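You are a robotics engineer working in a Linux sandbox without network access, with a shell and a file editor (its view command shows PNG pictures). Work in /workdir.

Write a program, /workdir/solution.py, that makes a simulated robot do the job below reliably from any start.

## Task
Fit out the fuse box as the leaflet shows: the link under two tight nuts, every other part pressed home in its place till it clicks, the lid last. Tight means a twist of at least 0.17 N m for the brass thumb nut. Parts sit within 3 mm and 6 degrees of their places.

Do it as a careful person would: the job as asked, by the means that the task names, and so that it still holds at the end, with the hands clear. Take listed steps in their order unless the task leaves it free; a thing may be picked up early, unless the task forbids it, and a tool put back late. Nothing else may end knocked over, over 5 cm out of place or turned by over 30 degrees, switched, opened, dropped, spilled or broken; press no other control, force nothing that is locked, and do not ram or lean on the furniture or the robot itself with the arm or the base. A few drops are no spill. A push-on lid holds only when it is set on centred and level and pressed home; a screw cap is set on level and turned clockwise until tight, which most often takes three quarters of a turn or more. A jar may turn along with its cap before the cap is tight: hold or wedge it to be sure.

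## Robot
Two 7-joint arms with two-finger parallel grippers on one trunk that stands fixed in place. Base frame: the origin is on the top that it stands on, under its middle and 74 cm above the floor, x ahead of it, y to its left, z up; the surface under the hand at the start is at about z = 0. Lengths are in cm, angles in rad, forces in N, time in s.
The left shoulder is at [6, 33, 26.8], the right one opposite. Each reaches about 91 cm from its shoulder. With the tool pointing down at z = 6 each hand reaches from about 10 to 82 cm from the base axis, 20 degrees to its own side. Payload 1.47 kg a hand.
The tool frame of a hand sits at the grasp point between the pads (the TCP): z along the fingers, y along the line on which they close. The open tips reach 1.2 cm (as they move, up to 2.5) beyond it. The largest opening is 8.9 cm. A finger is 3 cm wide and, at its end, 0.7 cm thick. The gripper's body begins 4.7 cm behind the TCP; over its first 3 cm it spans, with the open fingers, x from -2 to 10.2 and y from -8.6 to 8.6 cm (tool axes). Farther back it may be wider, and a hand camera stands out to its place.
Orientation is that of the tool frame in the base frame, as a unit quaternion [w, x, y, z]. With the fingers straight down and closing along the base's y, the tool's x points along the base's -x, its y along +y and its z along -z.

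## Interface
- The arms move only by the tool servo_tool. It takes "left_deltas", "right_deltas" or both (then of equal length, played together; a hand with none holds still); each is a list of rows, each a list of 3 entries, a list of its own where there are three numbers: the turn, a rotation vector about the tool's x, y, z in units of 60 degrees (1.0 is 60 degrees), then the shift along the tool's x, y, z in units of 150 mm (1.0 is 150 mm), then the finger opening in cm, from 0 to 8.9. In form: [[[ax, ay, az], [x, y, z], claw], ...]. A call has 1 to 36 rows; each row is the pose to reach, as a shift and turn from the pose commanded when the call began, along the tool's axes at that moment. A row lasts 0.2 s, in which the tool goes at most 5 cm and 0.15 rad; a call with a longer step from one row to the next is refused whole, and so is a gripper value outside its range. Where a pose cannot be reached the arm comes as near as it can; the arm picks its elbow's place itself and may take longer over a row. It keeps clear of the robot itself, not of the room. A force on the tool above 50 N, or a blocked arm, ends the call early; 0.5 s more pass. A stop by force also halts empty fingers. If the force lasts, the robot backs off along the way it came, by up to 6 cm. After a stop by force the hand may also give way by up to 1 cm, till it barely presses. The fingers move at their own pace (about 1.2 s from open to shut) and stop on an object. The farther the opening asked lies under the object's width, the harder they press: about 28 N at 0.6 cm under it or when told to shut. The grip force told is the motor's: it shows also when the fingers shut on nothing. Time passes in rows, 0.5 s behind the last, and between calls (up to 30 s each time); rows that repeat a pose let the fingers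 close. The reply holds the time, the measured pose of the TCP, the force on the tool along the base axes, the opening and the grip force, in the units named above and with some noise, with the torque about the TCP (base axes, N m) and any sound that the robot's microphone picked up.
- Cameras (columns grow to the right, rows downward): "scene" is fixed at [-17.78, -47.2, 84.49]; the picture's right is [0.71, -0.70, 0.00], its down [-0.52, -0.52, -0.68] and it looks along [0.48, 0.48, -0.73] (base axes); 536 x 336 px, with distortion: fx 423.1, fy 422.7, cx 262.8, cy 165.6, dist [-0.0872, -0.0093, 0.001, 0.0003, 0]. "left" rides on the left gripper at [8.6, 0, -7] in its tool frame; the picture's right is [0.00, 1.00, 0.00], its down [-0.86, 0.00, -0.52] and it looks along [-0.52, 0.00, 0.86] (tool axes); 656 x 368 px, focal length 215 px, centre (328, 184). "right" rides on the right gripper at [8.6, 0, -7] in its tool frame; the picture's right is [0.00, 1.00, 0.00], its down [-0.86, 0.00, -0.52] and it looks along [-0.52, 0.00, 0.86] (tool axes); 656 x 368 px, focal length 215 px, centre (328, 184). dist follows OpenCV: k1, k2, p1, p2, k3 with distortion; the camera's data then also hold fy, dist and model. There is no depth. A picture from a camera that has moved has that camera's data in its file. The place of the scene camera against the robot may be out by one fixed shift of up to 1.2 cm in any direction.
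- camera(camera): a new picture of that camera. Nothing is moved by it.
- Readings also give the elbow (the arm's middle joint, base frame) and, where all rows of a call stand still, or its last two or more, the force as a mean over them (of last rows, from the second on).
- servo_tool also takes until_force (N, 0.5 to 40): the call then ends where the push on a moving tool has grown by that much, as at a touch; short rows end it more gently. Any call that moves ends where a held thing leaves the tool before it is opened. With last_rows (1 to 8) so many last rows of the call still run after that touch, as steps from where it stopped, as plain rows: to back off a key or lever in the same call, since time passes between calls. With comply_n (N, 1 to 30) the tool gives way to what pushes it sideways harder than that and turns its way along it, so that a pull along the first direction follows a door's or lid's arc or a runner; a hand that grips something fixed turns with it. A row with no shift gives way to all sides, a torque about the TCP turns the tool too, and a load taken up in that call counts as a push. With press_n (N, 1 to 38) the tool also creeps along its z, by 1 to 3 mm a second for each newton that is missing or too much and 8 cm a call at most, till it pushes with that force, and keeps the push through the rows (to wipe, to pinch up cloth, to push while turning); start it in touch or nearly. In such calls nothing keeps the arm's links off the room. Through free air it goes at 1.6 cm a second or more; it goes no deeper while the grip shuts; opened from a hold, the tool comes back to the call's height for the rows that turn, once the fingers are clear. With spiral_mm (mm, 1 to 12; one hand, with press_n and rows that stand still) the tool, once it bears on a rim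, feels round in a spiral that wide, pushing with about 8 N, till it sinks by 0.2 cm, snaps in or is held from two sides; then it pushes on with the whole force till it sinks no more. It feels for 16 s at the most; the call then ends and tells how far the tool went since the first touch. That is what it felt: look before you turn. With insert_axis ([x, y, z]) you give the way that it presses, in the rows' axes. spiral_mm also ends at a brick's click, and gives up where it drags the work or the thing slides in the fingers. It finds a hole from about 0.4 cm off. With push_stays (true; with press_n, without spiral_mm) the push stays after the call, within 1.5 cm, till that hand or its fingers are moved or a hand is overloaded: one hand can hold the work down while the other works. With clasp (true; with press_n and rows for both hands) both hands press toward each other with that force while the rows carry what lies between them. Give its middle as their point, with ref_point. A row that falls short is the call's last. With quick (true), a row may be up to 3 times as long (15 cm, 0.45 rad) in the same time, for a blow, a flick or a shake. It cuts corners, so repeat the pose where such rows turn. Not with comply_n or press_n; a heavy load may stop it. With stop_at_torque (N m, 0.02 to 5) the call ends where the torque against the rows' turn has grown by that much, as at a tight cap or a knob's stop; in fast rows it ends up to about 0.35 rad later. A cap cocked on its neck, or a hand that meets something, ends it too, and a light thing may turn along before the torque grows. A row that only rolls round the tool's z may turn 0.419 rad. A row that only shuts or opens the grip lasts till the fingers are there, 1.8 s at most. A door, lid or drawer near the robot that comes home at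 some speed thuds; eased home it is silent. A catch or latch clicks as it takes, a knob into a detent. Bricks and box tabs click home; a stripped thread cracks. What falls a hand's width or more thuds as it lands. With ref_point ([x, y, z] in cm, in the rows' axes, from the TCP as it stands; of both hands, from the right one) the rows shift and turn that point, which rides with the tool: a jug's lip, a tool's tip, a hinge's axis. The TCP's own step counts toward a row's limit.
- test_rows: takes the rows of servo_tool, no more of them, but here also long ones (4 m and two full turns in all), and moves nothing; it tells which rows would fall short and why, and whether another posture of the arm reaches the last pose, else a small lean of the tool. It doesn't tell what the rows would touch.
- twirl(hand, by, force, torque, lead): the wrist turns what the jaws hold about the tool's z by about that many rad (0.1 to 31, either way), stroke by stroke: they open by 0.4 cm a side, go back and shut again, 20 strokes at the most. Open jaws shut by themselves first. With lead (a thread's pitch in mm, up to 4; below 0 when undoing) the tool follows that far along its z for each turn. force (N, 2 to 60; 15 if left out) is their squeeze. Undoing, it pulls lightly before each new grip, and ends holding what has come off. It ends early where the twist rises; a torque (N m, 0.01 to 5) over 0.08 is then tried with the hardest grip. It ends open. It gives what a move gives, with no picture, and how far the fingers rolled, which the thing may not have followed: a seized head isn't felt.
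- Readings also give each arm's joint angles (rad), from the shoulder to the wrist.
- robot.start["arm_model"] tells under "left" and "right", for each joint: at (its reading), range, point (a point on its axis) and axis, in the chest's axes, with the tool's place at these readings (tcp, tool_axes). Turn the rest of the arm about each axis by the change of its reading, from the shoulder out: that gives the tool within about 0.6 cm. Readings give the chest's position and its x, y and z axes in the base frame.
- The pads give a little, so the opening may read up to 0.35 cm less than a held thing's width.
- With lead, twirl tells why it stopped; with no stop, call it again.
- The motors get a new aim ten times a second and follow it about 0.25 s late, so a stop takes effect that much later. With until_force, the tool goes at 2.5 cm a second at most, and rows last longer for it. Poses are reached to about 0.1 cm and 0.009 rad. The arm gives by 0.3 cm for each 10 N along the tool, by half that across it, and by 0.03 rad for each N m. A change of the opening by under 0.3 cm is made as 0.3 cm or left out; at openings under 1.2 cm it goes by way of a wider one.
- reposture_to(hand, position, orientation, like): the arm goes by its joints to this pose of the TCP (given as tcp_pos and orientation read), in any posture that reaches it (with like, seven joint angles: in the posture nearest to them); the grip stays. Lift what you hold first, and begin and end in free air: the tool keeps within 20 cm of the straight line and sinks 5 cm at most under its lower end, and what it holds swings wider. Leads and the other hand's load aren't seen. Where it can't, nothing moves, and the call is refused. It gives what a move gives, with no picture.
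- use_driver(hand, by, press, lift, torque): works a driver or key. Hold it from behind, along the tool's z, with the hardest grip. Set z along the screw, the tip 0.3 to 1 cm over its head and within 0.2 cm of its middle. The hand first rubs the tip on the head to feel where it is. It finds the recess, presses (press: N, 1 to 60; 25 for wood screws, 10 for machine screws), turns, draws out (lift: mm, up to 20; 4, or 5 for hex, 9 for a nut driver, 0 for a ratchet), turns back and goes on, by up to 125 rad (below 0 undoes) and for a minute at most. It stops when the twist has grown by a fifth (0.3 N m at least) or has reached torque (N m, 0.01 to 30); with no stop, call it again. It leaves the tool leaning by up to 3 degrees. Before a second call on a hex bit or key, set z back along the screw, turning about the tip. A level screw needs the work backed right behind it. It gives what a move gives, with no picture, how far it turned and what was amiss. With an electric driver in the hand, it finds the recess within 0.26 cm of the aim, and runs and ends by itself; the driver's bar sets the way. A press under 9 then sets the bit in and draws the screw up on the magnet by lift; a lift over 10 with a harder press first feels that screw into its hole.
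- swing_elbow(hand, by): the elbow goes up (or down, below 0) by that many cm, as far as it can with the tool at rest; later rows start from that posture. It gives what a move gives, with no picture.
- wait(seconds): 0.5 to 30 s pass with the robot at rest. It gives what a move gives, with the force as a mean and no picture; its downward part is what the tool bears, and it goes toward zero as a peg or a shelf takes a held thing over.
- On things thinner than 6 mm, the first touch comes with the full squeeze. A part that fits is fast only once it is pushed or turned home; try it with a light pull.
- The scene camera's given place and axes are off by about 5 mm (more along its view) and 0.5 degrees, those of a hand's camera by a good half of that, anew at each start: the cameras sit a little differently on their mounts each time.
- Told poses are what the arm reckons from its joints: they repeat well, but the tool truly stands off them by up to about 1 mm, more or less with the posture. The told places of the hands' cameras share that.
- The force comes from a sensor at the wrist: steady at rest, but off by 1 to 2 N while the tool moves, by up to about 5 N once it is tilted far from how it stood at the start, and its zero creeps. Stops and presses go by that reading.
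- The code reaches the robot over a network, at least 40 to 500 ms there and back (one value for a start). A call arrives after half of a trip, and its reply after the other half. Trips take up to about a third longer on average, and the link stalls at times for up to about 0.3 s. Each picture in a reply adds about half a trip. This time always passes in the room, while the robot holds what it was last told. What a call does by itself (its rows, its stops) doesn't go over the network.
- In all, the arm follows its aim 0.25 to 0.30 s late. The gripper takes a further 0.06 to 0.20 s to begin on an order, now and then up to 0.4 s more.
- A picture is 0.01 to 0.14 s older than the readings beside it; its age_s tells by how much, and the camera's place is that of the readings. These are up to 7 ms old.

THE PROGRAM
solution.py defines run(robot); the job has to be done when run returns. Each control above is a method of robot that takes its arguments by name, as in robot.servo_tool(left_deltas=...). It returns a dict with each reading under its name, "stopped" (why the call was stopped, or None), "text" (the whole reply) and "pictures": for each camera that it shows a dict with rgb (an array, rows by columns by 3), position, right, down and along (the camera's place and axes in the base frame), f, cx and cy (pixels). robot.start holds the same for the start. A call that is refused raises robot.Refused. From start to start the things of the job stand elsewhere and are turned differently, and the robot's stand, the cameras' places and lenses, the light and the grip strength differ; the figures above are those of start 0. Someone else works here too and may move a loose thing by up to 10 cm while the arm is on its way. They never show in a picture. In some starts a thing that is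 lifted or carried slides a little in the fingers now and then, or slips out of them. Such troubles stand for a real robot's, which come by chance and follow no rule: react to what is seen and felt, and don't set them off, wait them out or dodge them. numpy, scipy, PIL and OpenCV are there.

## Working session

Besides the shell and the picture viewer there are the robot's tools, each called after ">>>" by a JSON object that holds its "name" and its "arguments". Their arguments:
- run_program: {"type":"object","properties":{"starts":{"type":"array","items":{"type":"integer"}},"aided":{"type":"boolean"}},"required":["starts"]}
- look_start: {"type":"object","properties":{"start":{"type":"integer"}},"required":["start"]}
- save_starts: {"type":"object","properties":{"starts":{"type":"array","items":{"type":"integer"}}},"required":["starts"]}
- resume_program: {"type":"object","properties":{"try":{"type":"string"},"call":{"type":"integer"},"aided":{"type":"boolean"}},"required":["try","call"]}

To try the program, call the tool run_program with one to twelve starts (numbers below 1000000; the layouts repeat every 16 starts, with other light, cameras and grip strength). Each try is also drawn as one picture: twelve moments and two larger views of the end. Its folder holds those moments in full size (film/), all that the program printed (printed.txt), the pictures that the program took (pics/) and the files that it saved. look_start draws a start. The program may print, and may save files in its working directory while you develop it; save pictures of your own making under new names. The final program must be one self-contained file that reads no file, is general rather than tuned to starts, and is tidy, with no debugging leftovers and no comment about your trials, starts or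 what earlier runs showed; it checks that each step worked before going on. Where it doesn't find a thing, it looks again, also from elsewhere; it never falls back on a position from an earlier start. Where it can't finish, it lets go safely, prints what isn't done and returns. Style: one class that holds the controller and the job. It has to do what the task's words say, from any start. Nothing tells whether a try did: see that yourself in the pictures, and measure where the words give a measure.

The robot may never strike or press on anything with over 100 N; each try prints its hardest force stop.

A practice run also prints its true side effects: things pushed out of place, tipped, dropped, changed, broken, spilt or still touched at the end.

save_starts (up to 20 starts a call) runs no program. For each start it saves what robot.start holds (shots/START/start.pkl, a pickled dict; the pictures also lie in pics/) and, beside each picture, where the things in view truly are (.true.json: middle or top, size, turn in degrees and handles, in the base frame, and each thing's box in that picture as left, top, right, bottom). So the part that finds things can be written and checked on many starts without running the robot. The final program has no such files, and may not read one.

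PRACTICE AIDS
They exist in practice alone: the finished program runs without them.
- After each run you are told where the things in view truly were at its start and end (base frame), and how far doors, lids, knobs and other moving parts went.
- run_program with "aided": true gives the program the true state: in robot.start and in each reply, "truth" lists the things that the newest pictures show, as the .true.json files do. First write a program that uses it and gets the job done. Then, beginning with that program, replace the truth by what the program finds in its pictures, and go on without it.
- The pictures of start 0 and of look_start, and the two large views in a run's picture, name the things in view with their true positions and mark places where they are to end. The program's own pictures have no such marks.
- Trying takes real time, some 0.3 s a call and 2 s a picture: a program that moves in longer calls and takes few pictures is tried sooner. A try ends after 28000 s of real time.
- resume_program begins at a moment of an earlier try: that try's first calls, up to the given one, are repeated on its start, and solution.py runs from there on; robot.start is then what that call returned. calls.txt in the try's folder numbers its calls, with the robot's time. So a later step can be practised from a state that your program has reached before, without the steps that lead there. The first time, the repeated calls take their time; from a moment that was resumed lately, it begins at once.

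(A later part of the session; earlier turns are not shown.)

```bash
cd /workdir && cat src/c_views.py src/d_fit.py
```

```text
# -------------------------------------------------------------------------------- pictures

def project(view, points):
    """Pixel columns and rows of points; points behind the camera fall far outside."""
    local = (np.asarray(points, float) - view.frame[:3, 3]) @ view.frame[:3, :3]
    depth = local[..., 2:]
    return np.where(depth > 0.5, local[..., :2] / np.maximum(depth, 0.5) * view.focal + view.centre, -999.0)


def on_level(view, pixels, height):
    """Where the rays of pixels meet a level plane."""
    flat = (np.asarray(pixels, float) - view.centre) / view.focal
    rays = np.concatenate([flat, np.ones_like(flat[..., :1])], -1) @ view.frame[:3, :3].T
    eye = view.frame[:3, 3]
    return eye + rays * ((height - eye[2]) / np.minimum(rays[..., 2:], -1e-3))


def lookup(image, pixels):
    """The image at a grid of pixels, interpolated; 0 outside."""
    return cv2.remap(image, pixels.astype(np.float32), None, cv2.INTER_LINEAR)


def paint(canvas, view, solids, value, grow=0):
    for solid in solids:
        local = place(inverse(view.frame), solid.corners)
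        if local[:, 2].max() < 1:
            continue
        front, back = local[local[:, 2] >= 1], local[local[:, 2] < 1]
        share = (front[:, None, 2:] - 1) / (front[:, None, 2:] - back[None, :, 2:])
        local = np.vstack([front, (front[:, None] + share * (back[None] - front[:, None])).reshape(-1, 3)])
        pixels = local[:, :2] / local[:, 2:] * view.focal + view.centre
        hull = cv2.convexHull(np.round(pixels * 4).astype(np.int32))
        cv2.fillConvexPoly(canvas, hull, value, shift=2)
        if grow:
            cv2.polylines(canvas, [hull], True, value, 2 * grow, shift=2)


def make_view(picture, hand, tool, opening):
    """A picture with its told place; the mask `open` leaves out the hand that carries the camera."""
    told = axes(picture["along"], picture["right"], picture["position"])
    view = SimpleNamespace(rgb=picture["rgb"], hand=hand, tool=tool, opening=opening, told=told, frame=told,
                           focal=picture["f"], centre=np.array([picture["cx"], picture["cy"]]) - 0.5, maps={})
    view.open = np.ones(view.rgb.shape[:2], np.float32)
    paint(view.open, view, moved(hand_solids(opening)[:-1], tool), 0.0, grow=9)
    return view


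def table_colour(views):
    """The colour of the bare, lit table as these pictures show it."""
    colours = []
    for view in views:
        rows, columns = np.nonzero(view.open[::6, ::6])
        spots = on_level(view, np.column_stack([columns, rows]) * 6, 0.0)
        near = (np.abs(spots[:, 0] - 30) < 20) & (np.abs(spots[:, 1]) < 45)
        colours.append(cv2.blur(view.rgb, (3, 3))[::6, ::6][rows[near], columns[near]])
    colours = np.vstack(colours).astype(float)
    brightness = colours.sum(1)
    low, high = np.percentile(brightness, (50, 85))
    return np.median(colours[(brightness >= low) & (brightness <= high)], axis=0).astype(np.float32)


def level_grid(frame, half_x, half_y, step):
    """Points on the x-y plane of a frame, with x along the rows."""
    xs, ys = (np.arange(-round(half / step), round(half / step) + 1) * step for half in (half_x, half_y))
    grid = np.stack(np.broadcast_arrays(xs[:, None], ys[None, :], 0.0), -1)
    return place(frame, grid)


def mosaic(views, grid, feature):
    """The mean over the views of a feature image, at the points of a grid."""
    total, count = 0.0, 1e-3
    for view in views:
        pixels = project(view, grid)
        total = total + lookup(feature(view) * view.open, pixels)
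        count = count + lookup(view.open, pixels)
    return (total / count).astype(np.float32)


def slot_distance(points, half_length):
    """How far points lie outside the gold frame of a slot at the origin."""
    return np.maximum(np.abs(points[..., 0]) - half_length, np.abs(points[..., 1]) - 0.2)


def correlate(image, pattern, noise):
    """Normalised correlation that stays low where the image is flatter than the noise."""
    pattern = (pattern - pattern.mean()).astype(np.float32)
    flat = np.full_like(pattern, 1 / pattern.size)
    mean, square = (cv2.matchTemplate(power, flat, cv2.TM_CCORR) for power in (image, image ** 2))
    spread = np.sqrt(np.maximum(square - mean ** 2, 0) + noise ** 2)
    return cv2.matchTemplate(image, pattern, cv2.TM_CCORR) / (spread * pattern.std() * pattern.size)


def locate_box(views):
    """The rough pose of the box, from its gold slots on a dark ground; None if it isn't seen."""
    def dark(view):
        return (cv2.blur(view.tone[..., 2], (7, 7)) < 0.5).astype(np.float32)

    def gold(view):
        return np.clip(view.tone[..., :2].mean(2) - view.tone[..., 2], 0, 0.25) * dark(view)

    step = 0.2
    grid = level_grid(shift(38, 0, FLOOR), 32, 60, step)
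    darkness, glint = (cv2.GaussianBlur(mosaic(views, grid, feature), (0, 0), 1.0) for feature in (dark, gold))
    best = (0.85, None)
    for yaw in np.arange(-30, 30.1, 1.5):
        local = level_grid(turn(Z, -yaw), 12, 15, step)
        bars = np.min([slot_distance(local - slot[:3], slot[3]) for slot in SLOTS], axis=0)
        plate = (np.abs(local[..., 0]) < 8.2) & (np.abs(local[..., 1]) < 11.4)
        match = (correlate(glint, cv2.GaussianBlur((bars < 0.1).astype(np.float32), (0, 0), 1.5), 0.005)
                 + correlate(darkness, plate.astype(float), 0.1))
        row, column = np.unravel_index(match.argmax(), match.shape)
        if match.max() > best[0]:
            x, y, _ = grid[row + plate.shape[0] // 2, column + plate.shape[1] // 2]
            best = (match.max(), shift(x, y) @ turn(Z, yaw))
    return best[1]


def measure_slots(view, box, reach):
    """The slots that the view shows clearly within reach of their expected places, and their pixels."""
    step = 0.04
    image = np.sqrt(view.rgb[..., :2].astype(np.float32).sum(2))
    matches = []
    for slot in SLOTS:
        pattern = np.exp(-(slot_distance(level_grid(np.eye(4), 1.6, 0.52, step), slot[3]) / 0.12) ** 2)
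        grid = level_grid(box @ shift(*slot[:3]), 1.6 + reach, 0.52 + reach, step)
        matches.append(correlate(lookup(image, project(view, grid)), pattern, 0.1))
    offsets = level_grid(np.eye(4), reach, reach, step)
    common = offsets.reshape(-1, 3)[cv2.GaussianBlur(np.sum(np.maximum(matches, 0), axis=0), (0, 0), 2).argmax()]
    near = np.abs(offsets - common).max(2) < 0.35
    found, pixels = [], []
    for slot, match in zip(SLOTS, matches):
        peak = np.max(match * near)
        if peak > 0.55:
            weights = np.maximum(match - 0.9 * peak, 0) * near
            offset = np.tensordot(weights, offsets, 2) / weights.sum()
            found.append(slot[:3])
            pixels.append(project(view, place(box, slot[:3] + offset)))
    return np.reshape(found, (-1, 3)), np.reshape(pixels, (-1, 2))


def solve_mounts(views, sightings, box):
    """The box's pose, and for each hand its camera's error and the bias of its told place."""
    spread = np.r_[np.tile([0.3, 0.3, 0.5, 0.007, 0.007, 0.007, 0.06, 0.06, 0.06], 2), 2, 2, 0.05, 0.1,
                   np.tile([0.025, 0.025, 0.02, 0.0007, 0.0007, 0.0007], len(views))]

    def unpack(scaled):
        values = scaled * spread
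        mounts = {hand: nudge(values[9 * i:9 * i + 6]) for i, hand in enumerate(HANDS)}
        biases = {hand: shift(*values[9 * i + 6:9 * i + 9]) for i, hand in enumerate(HANDS)}
        return box @ nudge([*values[18:21], 0, 0, values[21]]), mounts, biases, values[22:].reshape(-1, 6)

    def misses(scaled):
        frame, mounts, biases, wobbles = unpack(scaled)
        rows = [scaled]
        for view, (slots, pixels), wobble in zip(views, sightings, wobbles):
            view.frame = biases[view.hand] @ view.told @ mounts[view.hand] @ nudge(wobble)
            rows.append((project(view, place(frame, slots)) - pixels).ravel() / 0.4)
        return np.concatenate(rows)

    solution = least_squares(misses, np.zeros(len(spread)), loss="soft_l1", max_nfev=25).x
    miss = np.median(np.abs(misses(solution)[len(spread):])) * 0.4
    return (*unpack(solution)[:3], miss)


# ------------------------------------------------------------------ fitting models to pictures

LEVELS = 48
EDGE_WAYS = 6
EDGE_WEIGHT = 5.0
DOUBT = 0.05


def first(row):
    return row[0]


def colour_table():
    """For each material, how likely it is at each colour bin."""
    level = ((np.arange(LEVELS, dtype=np.float32) + 0.5) / LEVELS) ** 2 * 2.2
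    tones = np.stack(np.meshgrid(level, level, level, indexing="ij"), -1).reshape(-1, 1, 3)
    hue, saturation, value = cv2.cvtColor(tones, cv2.COLOR_RGB2HSV).reshape(-1, 3).T
    density = {}
    for name, (h, dh, s, ds, v, dv) in COLOURS.items():
        hue_spread = np.minimum(np.hypot(dh, 1.2 / (saturation * np.sqrt(value) + 1e-3)), 110)
        misses = (((hue - h + 180) % 360 - 180) / hue_spread) ** 2 + ((saturation - s) / ds) ** 2 + (np.log(value / v) / dv) ** 2
        density[name] = (1 + misses / 8) ** -5.5 / (hue_spread * ds * dv)
    total = sum(density.values()) + 0.004
    density["any"] = np.max(list(density.values()), axis=0) + 0.002
    return {name: (row / total).astype(np.float32) for name, row in density.items()}


LIKELIHOOD = colour_table()


def likely(view, material):
    """For each pixel, how likely it shows that material."""
    if "bins" not in view.maps:
        smooth = cv2.GaussianBlur(view.tone, (0, 0), 0.6)
        steps = np.minimum(np.sqrt(smooth / 2.2) * LEVELS, LEVELS - 1).astype(np.int32)
        view.maps["bins"] = steps @ np.array([LEVELS ** 2, LEVELS, 1], np.int32)
        view.maps["glare"] = np.float32(0.3) * (view.rgb.max(2) > 243)
    result = LIKELIHOOD[material][view.maps["bins"]]
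    return np.maximum(result, view.maps["glare"]) if material in ("gold", "copper") else result


def edge_maps(view):
    """How much of a sharp edge each pixel shows, for each direction across the edge."""
    if "edges" not in view.maps:
        image = cv2.GaussianBlur(np.sqrt(view.tone + 0.02), (0, 0), 0.7)
        across, down = (cv2.Sobel(image, cv2.CV_32F, dx, 1 - dx, scale=1 / 8) for dx in (1, 0))
        maps = []
        for angle in np.arange(EDGE_WAYS) * np.pi / EDGE_WAYS:
            slope = np.sqrt(((across * float(np.cos(angle)) + down * float(np.sin(angle))) ** 2).mean(2))
            strength = np.log1p(slope / 0.012)
            maps.append((strength - cv2.GaussianBlur(strength, (0, 0), 3.0)) * view.open * 0.4)
        view.maps["edges"] = maps
    return view.maps["edges"]


def explained(view, known):
    """For each pixel, how likely it shows the table or the known solids."""
    total, covered = np.zeros_like(view.open), np.zeros_like(view.open)
    for material in {solid.material for solid in known}:
        mask = np.zeros_like(view.open)
        paint(mask, view, [solid for solid in known if solid.material == material], 1.0, grow=2)
        total += mask * (likely(view, material) if material else 1.0)
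        covered = np.maximum(covered, mask)
    return np.minimum(total + (1 - cv2.erode(covered, np.ones((9, 9)))) * likely(view, "table"), 1)


def support(view, material, ground):
    """For each pixel, the log odds of the material against what is known to be there."""
    return np.log((likely(view, material) + DOUBT) / (ground + DOUBT)) * view.open


class Fitter:
    """Scores poses of one shape by the colours and edges that some views show around a spot."""

    def __init__(self, model, views, known, spot, grounds=None):
        self.model, self.views = model, views
        self.names = names = sorted({name for name in model.materials if name})
        self.layers = np.array([names.index(name) + EDGE_WAYS if name else -1 for name in model.materials])
        grounds = grounds or [explained(view, known) for view in views]
        self.stacks = [np.vstack(edge_maps(view) + [support(view, name, ground) for name in names])
                       for view, ground in zip(views, grounds)]
        reach = np.linalg.norm(model.size) / 2 + 1.5
        sight_lines = [np.linspace(spot, view.frame[:3, 3], 16) for view in views]
        self.screens = [[solid for solid in known if clearance(ray, [solid]).min() < reach] for ray in sight_lines]
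        self.rng = np.random.default_rng(0)

    def samples(self, frame):
        """For each view, the model's points that it sees, with their layers and weights."""
        model, result = self.model, []
        faces, edges = model.faces, model.edges
        for view, screens in zip(self.views, self.screens):
            eye = place(inverse(frame), view.frame[:3, 3])
            face_weights = faces[:, 6] * (unit(eye - faces[:, :3]) * faces[:, 3:6]).sum(1) * (self.layers >= 0)
            rays = unit(eye - edges[:, :3])
            facing = ((rays * edges[:, 6:9]).sum(1) > 0) * 1 + ((rays * edges[:, 9:12]).sum(1) > 0)
            across = np.cross(rays, edges[:, 3:6]) @ frame[:3, :3].T @ view.frame[:3, :3]
            edge_weights = (EDGE_WEIGHT * edges[:, 12] * np.linalg.norm(across, axis=1)
                            * ((facing == 1) + 0.6 * (facing == 2) * edges[:, 13]))
            ways = np.round(np.arctan2(across[:, 1], across[:, 0]) / np.pi * EDGE_WAYS).astype(int) % EDGE_WAYS
            weights = np.r_[face_weights, edge_weights]
            keep = weights > 1e-3
            points, layers, weights = np.vstack([faces[:, :3], edges[:, :3]])[keep], np.r_[self.layers, ways][keep], weights[keep]
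            world = place(frame, points)
            keep = ~hidden(points, eye, model.solids) & ~hidden(world, view.frame[:3, 3], screens)
            result.append((world[keep], layers[keep], weights[keep] * min(1.2, 17 / np.linalg.norm(eye))))
        return result

    def scores(self, samples, motions):
        """The score of the samples after each of a stack of rigid motions; those under the table count against it."""
        total = np.zeros(len(motions))
        for view, stack, (points, layers, weights) in zip(self.views, self.stacks, samples):
            if len(points):
                height = len(view.open)
                frames = (inverse(view.frame) @ motions).astype(np.float32)
                local = frames[:, :3, :3] @ points.T.astype(np.float32) + frames[:, :3, 3:]
                scale = np.float32(view.focal) / np.maximum(local[:, 2], 0.5)
                columns, rows = (local[:, i] * scale + np.float32(view.centre[i]) for i in (0, 1))
                columns[(rows < 0) | (rows > height - 1)] = -9
                rows += (layers * height).astype(np.float32)
                sunk = np.maximum(-0.1 - motions[:, 2, :3] @ points.T - motions[:, 2, 3:], 0)
                total += (cv2.remap(stack, columns, rows, cv2.INTER_LINEAR) - 4 * sunk) @ weights
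        return total

    def score(self, frame):
        return self.scores(self.samples(frame), np.eye(4)[None])[0]

    def merits(self, frame):
        """How well the views bear out a pose: the mean strength of its edges, and its share of right colours."""
        edges, length, agreed, area = 0.0, 0.0, 0.0, 0.0
        for view, stack, (points, layers, weights) in zip(self.views, self.stacks, self.samples(frame)):
            if len(points):
                pixels = project(view, points)[None]
                weights = weights * lookup(view.open, pixels)[0]
                on_edge = layers < EDGE_WAYS
                edges += (weights * on_edge) @ lookup(stack, pixels + np.outer(layers, (0, len(view.open))))[0]
                length += weights @ on_edge
                area += weights @ ~on_edge
                for i, name in enumerate(self.names):
                    fits = np.minimum(3 * likely(view, name) / likely(view, "any"), 1)
                    agreed += (weights * (layers == EDGE_WAYS + i)) @ lookup(fits, pixels)[0]
        return edges / max(length, 30), agreed / max(area, 2)

    def motions(self, frame, changes):
        """Shifts and turns about the model's middle, as a stack of poses."""
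        middle = place(frame, self.model.middle)
        result = np.tile(np.eye(4), (len(changes), 1, 1))
        result[:, :3, :3] = Rotation.from_rotvec(changes[:, 3:]).as_matrix()
        result[:, :3, 3] = middle - result[:, :3, :3] @ middle + changes[:, :3]
        return result

    def scan(self, frame, shifts):
        """The best of some shifts of a pose, with its score."""
        motions = self.motions(frame, np.column_stack([shifts, np.zeros_like(shifts)]))
        scores = self.scores(self.samples(frame), motions)
        return scores.max(), motions[scores.argmax()] @ frame

    def refine(self, frame, freedom, rounds=2):
        """Climb to the best pose nearby; the rows of freedom are the steps (shift and turn) to explore."""
        freedom = np.array(freedom, float)
        for _ in range(rounds):
            samples = self.samples(frame)
            mean, spread = np.zeros(len(freedom)), np.eye(len(freedom))
            for _ in range(6):
                tries = self.rng.multivariate_normal(mean, spread, 16 * len(freedom), method="cholesky")
                scores = self.scores(samples, self.motions(frame, tries @ freedom))
                best = tries[np.argsort(-scores)[:len(tries) // 6]]
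                spread = 0.7 * (best - mean).T @ (best - mean) / len(best) + 0.2 * spread
                mean = best.mean(0)
            frame = self.motions(frame, (mean @ freedom)[None])[0] @ frame
            freedom = freedom * 0.45
        return self.score(frame), frame

    def sweep(self, frame, reach, yaws, step=0.5):
        """The best pose of a thing that stands on the table, within reach (along x and y) of a guess."""
        shifts = level_grid(np.eye(4), *reach, step).reshape(-1, 3)
        turns = self.motions(frame, np.outer(np.radians(yaws), np.eye(6)[5]))
        found = sorted((self.scan(motion @ frame, shifts) for motion in turns), key=first, reverse=True)
        freedom = np.diag([step, step, 0, 0, 0, 2 * step / self.model.size.max()])[[0, 1, 5]]
        return max((self.refine(frame, freedom, 3) for _, frame in found[:3]), key=first)

    def search(self, spot, reach=0.9, keep=5):
        """The best pose about a spot among all the ways in which the thing may rest."""
        steps = np.arange(-reach, reach + 0.01, 0.3)
        shifts = np.array(list(itertools.product(steps, steps, (-0.5, 0, 0.5, 1.0))))
        found = [self.scan(shift(*spot) @ rest @ shift(*-self.model.middle), shifts) for rest in rests(self.model)]
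        found = [self.refine(frame, FREE, 2) for _, frame in sorted(found, key=first, reverse=True)[:keep]]
        return max((self.refine(frame, FREE, 3) for _, frame in sorted(found, key=first, reverse=True)[:2]), key=first)


def rests(model):
    """Turns of a thing that lies, stands, or stands on its head."""
    lying = [turn(Z, yaw) @ turn(Y, 90) @ turn(Z, 90 + roll) for roll in model.rolls for yaw in range(0, 360, 20)]
    return lying + [turn(Z, yaw) @ way for way in (DOWN, np.eye(4)) for yaw in range(0, 180, 20)]


FREE = np.diag([0.25, 0.25, 0.25, 0.14, 0.14, 0.14])
ON_TABLE = FREE[[0, 1, 5]]
NUT_OVER = shift(z=1.12) @ turn(X, 180)


class Thing:
    """A part at a pose, with how well the pictures bore that out."""

    def __init__(self, kind, frame, merit=1.0):
        self.kind, self.shape, self.pose, self.merit = kind, SHAPES[kind], frame, merit
        self.reviewed = False

    @property
    def middle(self):
        return place(self.pose, self.shape.middle)


class Held(Thing):
    """A part in a hand, posed in the tool's frame; use tells what the grip is good for: set, pass or move."""

    def __init__(self, kind, frame, width, use):
        super().__init__(kind, frame)
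        self.width, self.use, self.setbacks = width, use, 0


def sees(view, spot, solids):
    return lookup(view.open, project(view, spot)[None, None])[0, 0] > 0.5 and not hidden(spot[None], view.frame[:3, 3], solids)[0]


def nearest_views(views, spot, solids, count):
    """Indices of the views that show a spot best."""
    def cost(i):
        local = place(inverse(views[i].frame), spot)
        return np.linalg.norm(local) * (1 + np.abs(local[:2]).max() / max(local[2], 1) / 3)

    return sorted((i for i, view in enumerate(views) if sees(view, spot, solids)), key=cost)[:count]


def surface(grid, solids):
    """The grid, raised onto the low things that stand on the table."""
    flat = grid.reshape(-1, 3).copy()
    for solid in solids:
        top = solid.corners[:, 2].max()
        if top < 6.55:
            inside = clearance(flat * (1, 1, 0) + (0, 0, top - 0.02), [solid]) < 0
            flat[inside, 2] = np.maximum(flat[inside, 2], top)
    return flat.reshape(grid.shape)


def peaks(image, count):
    """Indices of the strongest blobs of about a part's size."""
    image = cv2.GaussianBlur(image, (0, 0), 2.0) - cv2.GaussianBlur(image, (0, 0), 8.0)
    rows, columns = np.nonzero((image >= cv2.dilate(image, np.ones((9, 9)))) & (image > 0.03))
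    return [(rows[i], columns[i]) for i in np.argsort(-image[rows, columns])[:count]]


def levelled(model, frame):
    """The nearest pose in which a thing rests flat on the table."""
    up = frame[2, :3]
    if model.round and abs(up[2]) < 0.7:
        face, depth = unit(up * (1, 1, 0)), model.size[0] / 2
    else:
        axis = np.abs(up).argmax()
        face, depth = np.eye(3)[axis] * np.sign(up[axis]), model.size[axis] / 2
    normal, middle = frame[:3, :3] @ face, place(frame, model.middle)
    righting = turn(unit(np.cross(normal, Z)), np.degrees(np.arccos(min(normal[2], 1))))
    return shift(middle[0], middle[1], depth) @ righting @ pose(frame[:3, :3]) @ shift(*-model.middle)


def settle(fitter, frame):
    """The pose made level if the thing seems to rest flat on the table, else as it is."""
    model = fitter.model
    level = levelled(model, frame)
    distance, angle = gap(level @ shift(*model.middle), frame @ shift(*model.middle))
    if distance > 0.3 or angle > 11:
        return frame
    freedom = [*ON_TABLE, *([np.r_[0, 0, 0, level[:3, 2] * 0.2]] if model.round else [])]
    score, level = fitter.refine(level, np.array(freedom) * 0.5)
    return level if score > 0.88 * fitter.score(frame) else frame


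def examine(kind, views, known, spot, grounds=None, reach=0.9, guesses=()):
    """The thing of that kind as the views show it about a spot."""
    fitter = Fitter(SHAPES[kind], views, known, spot, grounds)
    if kind == "lid":
        found = [fitter.sweep(shift(spot[0], spot[1], fitter.model.size[2]) @ DOWN, (2, 2), range(0, 180, 6))]
    else:
        found = [fitter.search(spot, reach)]
    found += [fitter.refine(guess, FREE * scale, 3) for guess in guesses for scale in (0.3, 0.7)]
    frame = max(found, key=first)[1]
    if kind == "nut" and frame[2, 2] > 0.7:
        frame = fitter.refine(frame @ NUT_OVER, FREE * 0.3)[1]
    frame = settle(fitter, frame)
    return Thing(kind, frame, np.prod(fitter.merits(frame)))


def shows_collar(views, frame):
    """Whether a standing nut is upside down: its plain top is evenly shaded, the side with the collar isn't."""
    ring = level_grid(np.eye(4), 0.95, 0.95, 0.06).reshape(-1, 3)
    ring = ring[np.abs(np.linalg.norm(ring, axis=1) - 0.725) < 0.205]
    plane, ripples = ring + Z, []
    for view in views:
        shade = np.log(cv2.GaussianBlur(view.tone.sum(2), (0, 0), 0.6) + 0.05)
        shade = lookup(shade, project(view, place(frame, ring))[None])[0]
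        ripples.append(np.std(shade - plane @ np.linalg.lstsq(plane, shade, rcond=None)[0]))
    return min(ripples) > 0.034


def examine_rack(kind, rack, views, known):
    """The things of that kind that may stand in a rack's slots, by what the views show."""
    model, result = SHAPES[kind], []
    for x, y in rack.shape.places:
        frame = rack.pose @ shift(x, y, 1.05 - model.size[2])
        spot = place(frame, model.middle)
        chosen = [views[i] for i in nearest_views(views, spot, known, 4)]
        if len(chosen) > 1:
            fitter = Fitter(model, chosen, known, spot)
            _, frame = fitter.refine(frame, np.diag([0.2, 0.15, 0.1, 0, 0, 0.04])[[0, 1, 2, 5]])
            result.append(Thing(kind, frame, np.prod(fitter.merits(frame))))
    return result


def solids_of(things):
    return [solid for thing in things for solid in moved(thing.shape.solids, thing.pose)]


def detect(views, known, racks, wanted, grid, excluded):
    """The wanted things (a list of kinds) that the views show over a grid on the table."""
    found, wanted = [], list(wanted)
    ground_grid = surface(grid, known) + 0.9 * Z
    for attempt in range(4):
        solids = known + solids_of(found)
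        grounds = [explained(view, solids) for view in views]
        candidates = []
        for kind in sorted(set(wanted) - set(() if attempt else PALE)):
            spots = grid + 6 * Z if kind == "lid" else ground_grid
            clues = {id(view): sum(np.maximum(support(view, mark, ground), 0) for mark in SHAPES[kind].marks)
                     for view, ground in zip(views, grounds)}
            for index in peaks(mosaic(views, spots, lambda view: clues[id(view)]), wanted.count(kind) + attempt + 1):
                chosen = nearest_views(views, spots[index], known, 4)
                if len(chosen) > 1:
                    candidates.append(examine(kind, [views[i] for i in chosen], solids, spots[index],
                                              [grounds[i] for i in chosen], 1.5 if kind in PALE else 0.9))
            for rack in racks if attempt == 1 else ():
                candidates += examine_rack(kind, rack, views, solids) if kind.endswith(rack.shape.kinds) else []
        count = len(found)
        for thing in sorted(candidates, key=lambda thing: -thing.merit):
            if thing.kind in wanted and thing.merit > 0.1 and all(
                    np.linalg.norm(thing.middle - other.middle) > 1.6
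                    for other in found + [other for other in excluded if other.kind == thing.kind]):
                found.append(thing)
                wanted.remove(thing.kind)
        if not wanted or attempt and len(found) == count:
            break
    return found


def locate_fixture(model, guess, views, known, reach):
    """The pose of a rack or the leaflet, which stand near their usual places."""
    points = place(guess, model.edges[:, :3])
    shown = [lookup(view.open, project(view, points)[None])[0] @ (1 / np.linalg.norm(points - view.frame[:3, 3], axis=1))
             for view in views]
    fitter = Fitter(model, [views[i] for i in np.argsort(shown)[-5:]], known, place(guess, model.middle))
    return fitter.sweep(guess, reach, range(-15, 16, 3), 0.7)[1]
```

```bash
cd /workdir && cat src/d_grasp.py src/e_motion.py
```

```text
# -------------------------------------------------------------------------------- grasping

PAD = 1.5
NUT = 2.24
SWING = 32.0
TIGHT = 0.22
MOVING = 6.0


def hold_width(model):
    return np.ptp(model.solids[0].corners @ model.grip)


def top_grip(model, spin=0.0, pitch=0.0):
    """The tool's pose in a part's frame when it holds the part by its top to set it in."""
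    along = np.cross(model.grip, Z)
    corner = -np.sign(pitch) * np.array([min(PAD, np.ptp(model.solids[0].corners @ along) / 2), PAD])
    return (turn(Z, spin) @ axes(Z, along) @ shift(corner[0], 0, model.depth) @ turn(Y, pitch)
            @ shift(-corner[1], 0, -tip_reach(hold_width(model))))


def spins(model):
    """The turns about its own axis with which a part may be held, the best first."""
    return sorted(range(0, 360, 15 if model.round else 180), key=lambda spin: abs((spin + 90) % 180 - 90))


def hand_room(tool, openings, solids):
    """The room that a hand leaves to the table and the solids."""
    spheres = carried(tool, np.vstack([hand_spheres(round(opening, 1)) for opening in openings]))
    return min(room_left(spheres, solids), (spheres[:, 2] - spheres[:, 3]).min())


def taking_spins(model, giver, width):
    """The top grips with which a second hand may take a part that the first holds so (in the part's frame)."""
    if giver[2, 0] < 0.5:
        return []
    solids = moved(hand_solids(width + 1.2), giver)
    result = []
    for spin in spins(model):
        taker = top_grip(model, spin)
        if 0.15 < abs(taker[:3, 1] @ giver[:3, 1]) < 0.98:
            continue
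        spheres = carried(taker, hand_spheres(round(hold_width(model) + 1.2, 1)))
        fingertips = spheres[:, 3] == 0
        if (room_left(spheres[fingertips], moved(finger_solids(width), giver)) > 0.1
                and room_left(spheres[~fingertips], solids) > 0.5 and taker[:3, 0] @ giver[:3, 2] > -0.5):
            result.append(spin)
    return result


def askew(kind, up):
    """Degrees between the way up of a part (in its own frame) and the nearest in which it's easy to take."""
    model = SHAPES[kind]
    if kind in STANDING:
        cosine = -up[2]
    elif model.round:
        cosine = np.hypot(up[0], up[1])
    else:
        cosine = max(abs(up @ turn(Z, roll)[:3, 1]) for roll in model.rolls)
    return np.degrees(np.arccos(np.clip(cosine, -1, 1)))


def laying_pitches(kind, grip):
    """The pitches with which a hand may lay down a part that it holds so, each after a cost; the best first."""
    pitches = range(-30, 61, 6)
    ups = [(upright((0, 0, 0), 0, pitch) @ inverse(grip))[2, :3] for pitch in pitches]
    return sorted((askew(kind, up) / 10 + abs(pitch) / 100, pitch) for up, pitch in zip(ups, pitches))


def closing_axes(thing):
    """Lines (in the part's frame) along which the jaws may close on it, each with a cost."""
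    up = thing.pose[2, :3]
    if thing.kind == "link":
        lines = [(X, 1.0), (Y, 0.0 if up[2] < -0.5 else 9.0), (Z, 9.0)]
    elif not thing.shape.round:
        lines = [(X, 0.0), (Y, 0.0), (Z, 2.0)]
    elif abs(up[2]) < 0.7:
        lines = [(unit(np.cross(up, Z)), 0.0), (Z, 2.0)]
    else:
        lines = [(turn(Z, angle)[:3, 0], 0.0) for angle in range(0, 180, 30)]
    return [(jaw, cost) for jaw, cost in lines if abs(jaw @ up) < 0.6]


def side_grips(thing):
    """Tool poses in the part's frame that pinch its body, each with the width held and a cost."""
    model, up = thing.shape, thing.pose[2, :3]
    for jaw, cost in closing_axes(thing):
        body, second = (solid.corners for solid in model.solids[:2])
        body = second if np.ptp(second @ jaw) > np.ptp(body @ jaw) + 0.3 else body
        low, high = body.min(0), body.max(0)
        size = np.array([0.8, 0.8, high[2] - low[2]]) if model.round else np.maximum(high - low, 0.7)
        cloud = (low + high) / 2 + size * np.array(list(itertools.product(np.linspace(-0.45, 0.45, 8), repeat=3)))
        ends = (body if abs(jaw @ model.grip) > 0.9 and thing.kind == "link" else model.corners) @ jaw
        width, area = np.ptp(ends), size.prod() / np.abs(jaw @ np.diag(size)).max()
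        centre = (low + high) / 2
        centre = centre + jaw * ((ends.max() + ends.min()) / 2 - centre @ jaw)
        down = unit(jaw * (jaw @ up) - up)
        pitches, far = ((0,), 0.5) if jaw is Z else ((0, 12, -12, 24, -24, 36, -36), 2.0)
        for sign, pitch, offset in itertools.product((1, -1), pitches, np.arange(-far, far + 0.1, 0.25)):
            base = axes(down, np.cross(sign * jaw, down), centre) @ turn(Y, pitch) @ shift(offset, 0, 0)
            local = place(inverse(base), cloud)
            depths = local[np.abs(local[:, 0]) < PAD, 2]
            if len(depths):
                yield base, depths, area / len(cloud), width, cost + abs(pitch) / 20


def grasps(thing, solids):
    """All the ways to take a thing, cheapest first."""
    model, result = thing.shape, []
    span = np.linalg.norm(model.size) / 2
    close = [solid for solid in solids if clearance(thing.middle[None], [solid])[0] < span + 9]

    def consider(grip, width, cost, use, slacks):
        tool = thing.pose @ grip
        for slack in slacks:
            if width + slack <= WIDE and hand_room(tool, (width, width + slack), close) > 0.09:
                spare = hand_room(tool @ shift(z=-0.4), (width, width + slack), close)
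                cost += 6 * max(0.0, 0.45 - spare) + 1.5 * max(0.0, 1.2 - slack)
                result.append(SimpleNamespace(tool=tool, grip=grip, width=width, opening=width + slack, use=use, cost=cost))
                return True
        return False

    if thing.pose[2, 2] < -0.8:
        pitches = (0, 12, -12, 24, -24) if thing.kind in ("link", "lid") else (0,)
        for spin, pitch in itertools.product(spins(model), pitches):
            cost = abs(pitch) / 10 + (thing.kind == "flasher") * abs(np.sin(np.radians(spin)))
            consider(top_grip(model, spin, pitch), hold_width(model), cost, "set",
                     (2.4 if thing.kind == "lid" else 1.2, 0.6))
    if thing.kind != "lid":
        for base, depths, piece, width, cost in side_grips(thing):
            tips = place(thing.pose @ base, [(x, y, 0) for x in (-PAD, PAD) for y in (-width / 2 - 1.3, width / 2 + 1.3)])
            deepest = min(depths.max() + 0.5, (tips[:, 2].min() - 0.12) / -(thing.pose @ base)[2, 2])
            for depth in deepest - np.array([0, 0.15, 0.3, 0.5, 0.8, 1.2]):
                area, grip = piece * (depths < depth).sum(), base @ shift(z=depth - tip_reach(width))
                if area < 0.42 or abs(base[2, 1]) > 0.9 and depth < 0.2:
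                    break
                if hand_room(thing.pose @ grip, (width,), close) > 0.09:
                    use = "pass" if thing.kind not in STANDING and taking_spins(model, grip, width) else "move"
                    share = (depths < depth).sum() / 512
                    onward = MOVING + laying_pitches(thing.kind, grip)[0][0] if use == "move" else 0.0
                    consider(grip, width, cost + 2 * (1 - share) + 6 * max(0.0, 0.8 - area) + onward, use, (1.2, 0.6))
                    break
    return sorted(result, key=lambda grasp: grasp.cost)


def nearest_hand(spot):
    """The hand on a spot's side, unless the spot is too near to that arm's base."""
    hand = "left" if spot[1] > 0 else "right"
    return hand if np.hypot(spot[0] - 6, abs(spot[1]) - 33) > 17 else OTHER[hand]


# --------------------------------------------------------------------------------- the job

class Setback(Exception):
    """A step didn't work out; the job looks again and tries anew."""


class NoWay(Setback):
    """An arm can't get to a pose from where it is; nothing has been touched."""


# Steps back along the fingers and straight up that take a hand clear of things.
RETREATS = ((0, 0), (3, 0), (7, 0), (0, 5), (12, 0), (0, 12))


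def parking(hand):
    return upright((24, 66 * SIDE[hand], 30), 180 + 40 * SIDE[hand])


class FuseBoxJob:
    """Drives both arms through the leaflet's steps."""

    def __init__(self, robot):
        self.robot = robot
        self.readings = robot.start
        chest = np.array(robot.start["chest position"], float)
        self.chains = {hand: arm_chain(robot.start["arm_model"][hand], chest) for hand in HANDS}
        self.claw = {hand: self.opening(hand) for hand in HANDS}
        self.aim = dict.fromkeys(HANDS)
        self.mount = {hand: np.eye(4) for hand in HANDS}
        self.bias = {hand: np.eye(4) for hand in HANDS}
        self.last_station = {hand: self.tool(hand) for hand in HANDS}
        self.white = dict.fromkeys(HANDS)
        self.held = dict.fromkeys(HANDS)
        self.box = None
        self.fixtures = []
        self.markings = []
        self.racks = []
        self.loose = []
        self.seated = []
        self.threaded = {}
        self.mistakes = []
        self.failed_grasps = []
        self.last_seen = None
        self.clicked = False
        self.setbacks = 0
        self.todo = [step for group in LEAFLET_STEPS for step in group]

    # ---- readings

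    def tool(self, hand):
        w, x, y, z = self.readings[hand + "_orientation"]
        return self.bias[hand] @ pose(Rotation.from_quat([x, y, z, w]).as_matrix(), self.readings[hand + "_tcp_pos"])

    def opening(self, hand):
        return round(float(np.clip(self.readings[hand + "_gripper_width"], 0.0, WIDE)), 2)

    def angles(self, hand):
        return np.array(self.readings[hand + "_joint angles"])

    def force(self, hand):
        return np.array(self.readings[hand + "_wrist_force"])

    def call(self, control, **arguments):
        """Use a control, note what was heard, and make sure that nothing held has been lost."""
        try:
            self.readings = getattr(self.robot, control)(**arguments)
        except self.robot.Refused as refusal:
            raise NoWay(f"{control} was refused: {refusal}") from refusal
        heard = str(self.readings.get("heard"))
        self.clicked = (self.clicked or "snap" in heard or "click" in heard) and "pop" not in heard
        for hand, held in self.held.items():
            if held and self.opening(hand) < held.width - 0.45:
                self.held[hand], self.aim[hand] = None, None
                self.last_seen = self.tool(hand)[:3, 3]
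                raise Setback(f"the {held.kind} has left the {hand} hand")

    def picture(self, hand):
        picture = self.robot.camera(camera=hand)["pictures"][hand]
        view = make_view(picture, hand, inverse(self.bias[hand]) @ self.tool(hand), self.opening(hand))
        view.frame = self.bias[hand] @ view.told @ self.mount[hand]
        if self.white[hand] is None:
            self.white[hand] = table_colour([view])
        view.tone = view.rgb / self.white[hand]
        return view

    # ---- moving

    def commanded(self, hand):
        """The pose from which the next rows count."""
        tool, aim = self.tool(hand), self.aim[hand]
        give = 0.25 + 0.06 * np.linalg.norm(self.force(hand))
        return aim if aim is not None and gap(tool, aim)[0] < give else tool

    def follow(self, hand, path, claws=None, **options):
        """Move through a list of poses and openings; tells whether the move ran to its end."""
        back, claws = inverse(self.commanded(hand)), claws or [self.claw[hand]] * len(path)
        rows = [[(rotation_vector(back @ frame) / np.radians(60)).tolist(), (place(back, frame[:3, 3]) / 15).tolist(),
                 float(claw)] for frame, claw in zip(path, claws)]
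        self.claw[hand] = claws[-1]
        self.call("servo_tool", **{hand + "_deltas": rows}, **options)
        whole = not self.readings["stopped"]
        self.aim[hand] = path[-1] if whole else None
        return whole

    def glide(self, hand, target, step=3.0, **options):
        """Move in a straight line; tells whether the move ran to its end."""
        return self.follow(hand, line(self.commanded(hand), target, step), **options)

    def move(self, hand, target, step=3.0, **options):
        """Move in a straight line that has to be free."""
        if not self.glide(hand, target, step, **options):
            raise Setback(f"the {hand} hand has met something")
        if not within(self.tool(hand), target, 0.35, 4.0):
            self.aim[hand] = None
            raise NoWay(f"the {hand} hand falls short of its place")

    def stand(self, hand, count, **options):
        self.call("servo_tool", **{hand + "_deltas": [[[0, 0, 0], [0, 0, 0], float(self.claw[hand])]] * count},
                  **options)

    def grip(self, hand, claw):
        self.claw[hand] = claw
        self.stand(hand, 2)

    def obstacles(self, *without):
        things = [thing for thing in self.loose + self.seated if thing not in without]
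        return self.fixtures + [solid for thing in things for solid in moved([thing.shape.hull], thing.pose)]

    def scenery(self, *without):
        """All that pictures are known to show."""
        things = [thing for thing in self.loose + self.seated if thing not in without]
        return self.fixtures + self.markings + ROBOT_SOLIDS + solids_of(things)

    def hand_model(self, hand):
        return moved(hand_solids(self.opening(hand)), self.tool(hand))

    def load_spheres(self, hand):
        """Spheres over a hand and what it holds, in the tool's frame."""
        spheres = hand_spheres(round(self.opening(hand), 1))
        held = self.held[hand]
        if held is not None:
            points = place(held.pose, edge_samples(held.shape.hull, 2.0)[:, :3].tolist() + held.shape.hull.corners.tolist())
            spheres = np.vstack([spheres, np.column_stack([points, np.zeros(len(points))])])
        return spheres

    def bulk(self, hand, angles=None):
        """Spheres over a whole arm, as it stands or in another posture."""
        angles = self.angles(hand) if angles is None else angles
        upper, fore = arm_spheres(self.chains[hand], angles)
        tool = forward(self.chains[hand], angles)[0]
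        return np.vstack([upper + (0, 0, 0, 3.3), fore, carried(tool, body_spheres(self.opening(hand)))])

    def posture(self, hand, target):
        return posture(self.chains[hand], SIDE[hand], target)

    def arm_room(self, hand, angles, spheres, solids, bulk):
        """The room that a posture leaves to the things and the table, and to the robot itself."""
        upper, fore = arm_spheres(self.chains[hand], angles)
        outer = np.vstack([carried(forward(self.chains[hand], angles)[0], spheres), fore])
        return (min(room_left(outer, solids), (outer[:, 2] - outer[:, 3]).min()),
                min(room_left(outer, KEEP_OUT), sphere_gap(np.vstack([outer[outer[:, 3] > 0], upper]), bulk) - 2))

    def reach(self, hand, target, margin=1.0, bulk=None):
        """A posture in which the hand stands at the target with room to spare, or None."""
        angles = self.posture(hand, target)
        if angles is None:
            return None
        bulk = self.bulk(OTHER[hand]) if bulk is None else bulk
        things, own = self.arm_room(hand, angles, self.load_spheres(hand), self.obstacles(), bulk)
        return angles if things > margin and own > 0.3 else None

    def sweep_is_free(self, hand, start, end):
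        """Whether turning the joints evenly from one posture to another keeps clear of everything."""
        spheres, solids, bulk = self.load_spheres(hand), self.obstacles(), self.bulk(OTHER[hand])
        shares = np.linspace(0, 1, 4 + int(np.abs(end - start).max() / 0.2))
        rooms = np.array([self.arm_room(hand, start + share * (end - start), spheres, solids, bulk)
                          for share in shares])
        return rooms[:, 0].min() > 3.0 and rooms[:, 1].min() > min(1.0, rooms[0, 1] - 0.3, rooms[-1, 1] - 0.3)

    def swing(self, hand, target, angles):
        told = inverse(self.bias[hand]) @ target
        x, y, z, w = Rotation.from_matrix(told[:3, :3]).as_quat()
        self.call("reposture_to", hand=hand, position=told[:3, 3].tolist(),
                  orientation=[float(w), float(x), float(y), float(z)], like=angles.tolist())
        if self.readings["stopped"] or gap(self.tool(hand), target)[0] > 0.6:
            self.aim[hand] = None
            raise Setback(f"the {hand} arm has stopped on its way")
        self.aim[hand] = self.last_station[hand] = target

    def stations(self, hand, end):
        """Poses at, behind or over a pose, to which the arm may swing, with their postures."""
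        poses = [shift(z=up) @ end @ shift(z=-back) for back, up in RETREATS]
        stations = [(station, self.reach(hand, station, 3.6)) for station in poses]
        return [(station, angles) for station, angles in stations if angles is not None]

    def departures(self, hand, sideways):
        """Named poses, with their postures, to which a hand can draw back before its arm swings."""
        here, now, chain = self.tool(hand), self.angles(hand), self.chains[hand]
        if sideways:
            ways = [turn(Z, SIDE[hand] * angle)[:3, 0] for angle in (45, 0, 90, -45, 135, -90, 180)]
            poses = [self.last_station[hand]] + [shift(*9 * way + 5 * Z) @ here for way in ways]
        else:
            poses = [shift(z=up) @ here @ shift(z=-back) for back, up in RETREATS]
        spheres, solids, bulk = self.load_spheres(hand), self.obstacles(), self.bulk(OTHER[hand])
        least = min(0.3, self.arm_room(hand, now, spheres, solids, bulk)[1] - 0.3)
        for number, frame in enumerate(poses):
            angles, error = converge(chain, frame, now, chain.low, chain.high)
            things, own = self.arm_room(hand, angles, spheres, solids, bulk)
            if error < 4e-3 and things > 3.1 and own > least and (not sideways or self.line_is_free(hand, frame)):
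                yield ("start", sideways, number), frame, angles

    def route(self, hand, target, barred):
        """The legs of a clear way to a pose as (name, pose, posture), or None; barred names are left out."""
        ends, hub = self.stations(hand, target), upright((32, 24 * SIDE[hand], 28), 135 * SIDE[hand])
        for sideways, detour in itertools.product((False, True), repeat=2):
            between = [("hub", hub, self.posture(hand, hub))] if detour else []
            pairs = itertools.product(enumerate(self.departures(hand, sideways)), enumerate(ends)) if ends else ()
            for (_, start), (number, end) in sorted(pairs, key=lambda pair: pair[0][0] + pair[1][0]):
                legs = [start, *between, (("end", detour, number), *end)]
                if not any(name in barred for name, _, _ in legs) and all(
                        self.sweep_is_free(hand, one[2], two[2]) for one, two in zip(legs, legs[1:])):
                    return legs
        return None

    def line_is_free(self, hand, target):
        """Whether the arm can go straight to a pose without coming nearer to things than at its ends."""
        here, angles, chain = self.tool(hand), self.angles(hand), self.chains[hand]
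        spheres, solids, bulk = self.load_spheres(hand), self.obstacles(), self.bulk(OTHER[hand])
        rooms = []
        for frame in [here] + line(here, target, 2.0):
            angles, error = converge(chain, frame, angles, chain.low, chain.high)
            rooms.append(self.arm_room(hand, angles, spheres, solids, bulk) if error < 4e-3 else (-9, -9))
        return (np.min(rooms, axis=0) > np.clip(np.minimum(rooms[0], rooms[-1]) - 0.3, 0, (2.0, 0.3))).all()

    def travel(self, hand, target):
        """Go to a pose in free air by a way that is clear."""
        barred = []
        while not within(self.tool(hand), target, 3.0, 25.0):
            legs = self.route(hand, target, barred) if len(barred) < 5 else None
            if legs is None:
                if not self.line_is_free(hand, target):
                    raise NoWay(f"there is no clear way for the {hand} arm")
                break
            name, start, _ = legs[0]
            try:
                if not within(self.tool(hand), start, 0.5, 5.0):
                    self.move(hand, start)
                for name, station, angles in legs[1:]:
                    self.swing(hand, station, angles)
                break
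            except NoWay:
                barred.append(name)
        if not within(self.commanded(hand), target, 0.03, 0.3):
            self.move(hand, target)

    def is_parked(self, hand):
        return gap(self.tool(hand), parking(hand))[0] < 1

    def park(self, hand):
        """Take an arm out of the way; if the other arm bars its way, that one goes first."""
        if not self.is_parked(hand):
            try:
                self.travel(hand, parking(hand))
            except NoWay:
                self.travel(OTHER[hand], parking(OTHER[hand]))
                self.travel(hand, parking(hand))

    def parked_bulk(self, hand):
        return self.bulk(hand, self.posture(hand, parking(hand)))
```

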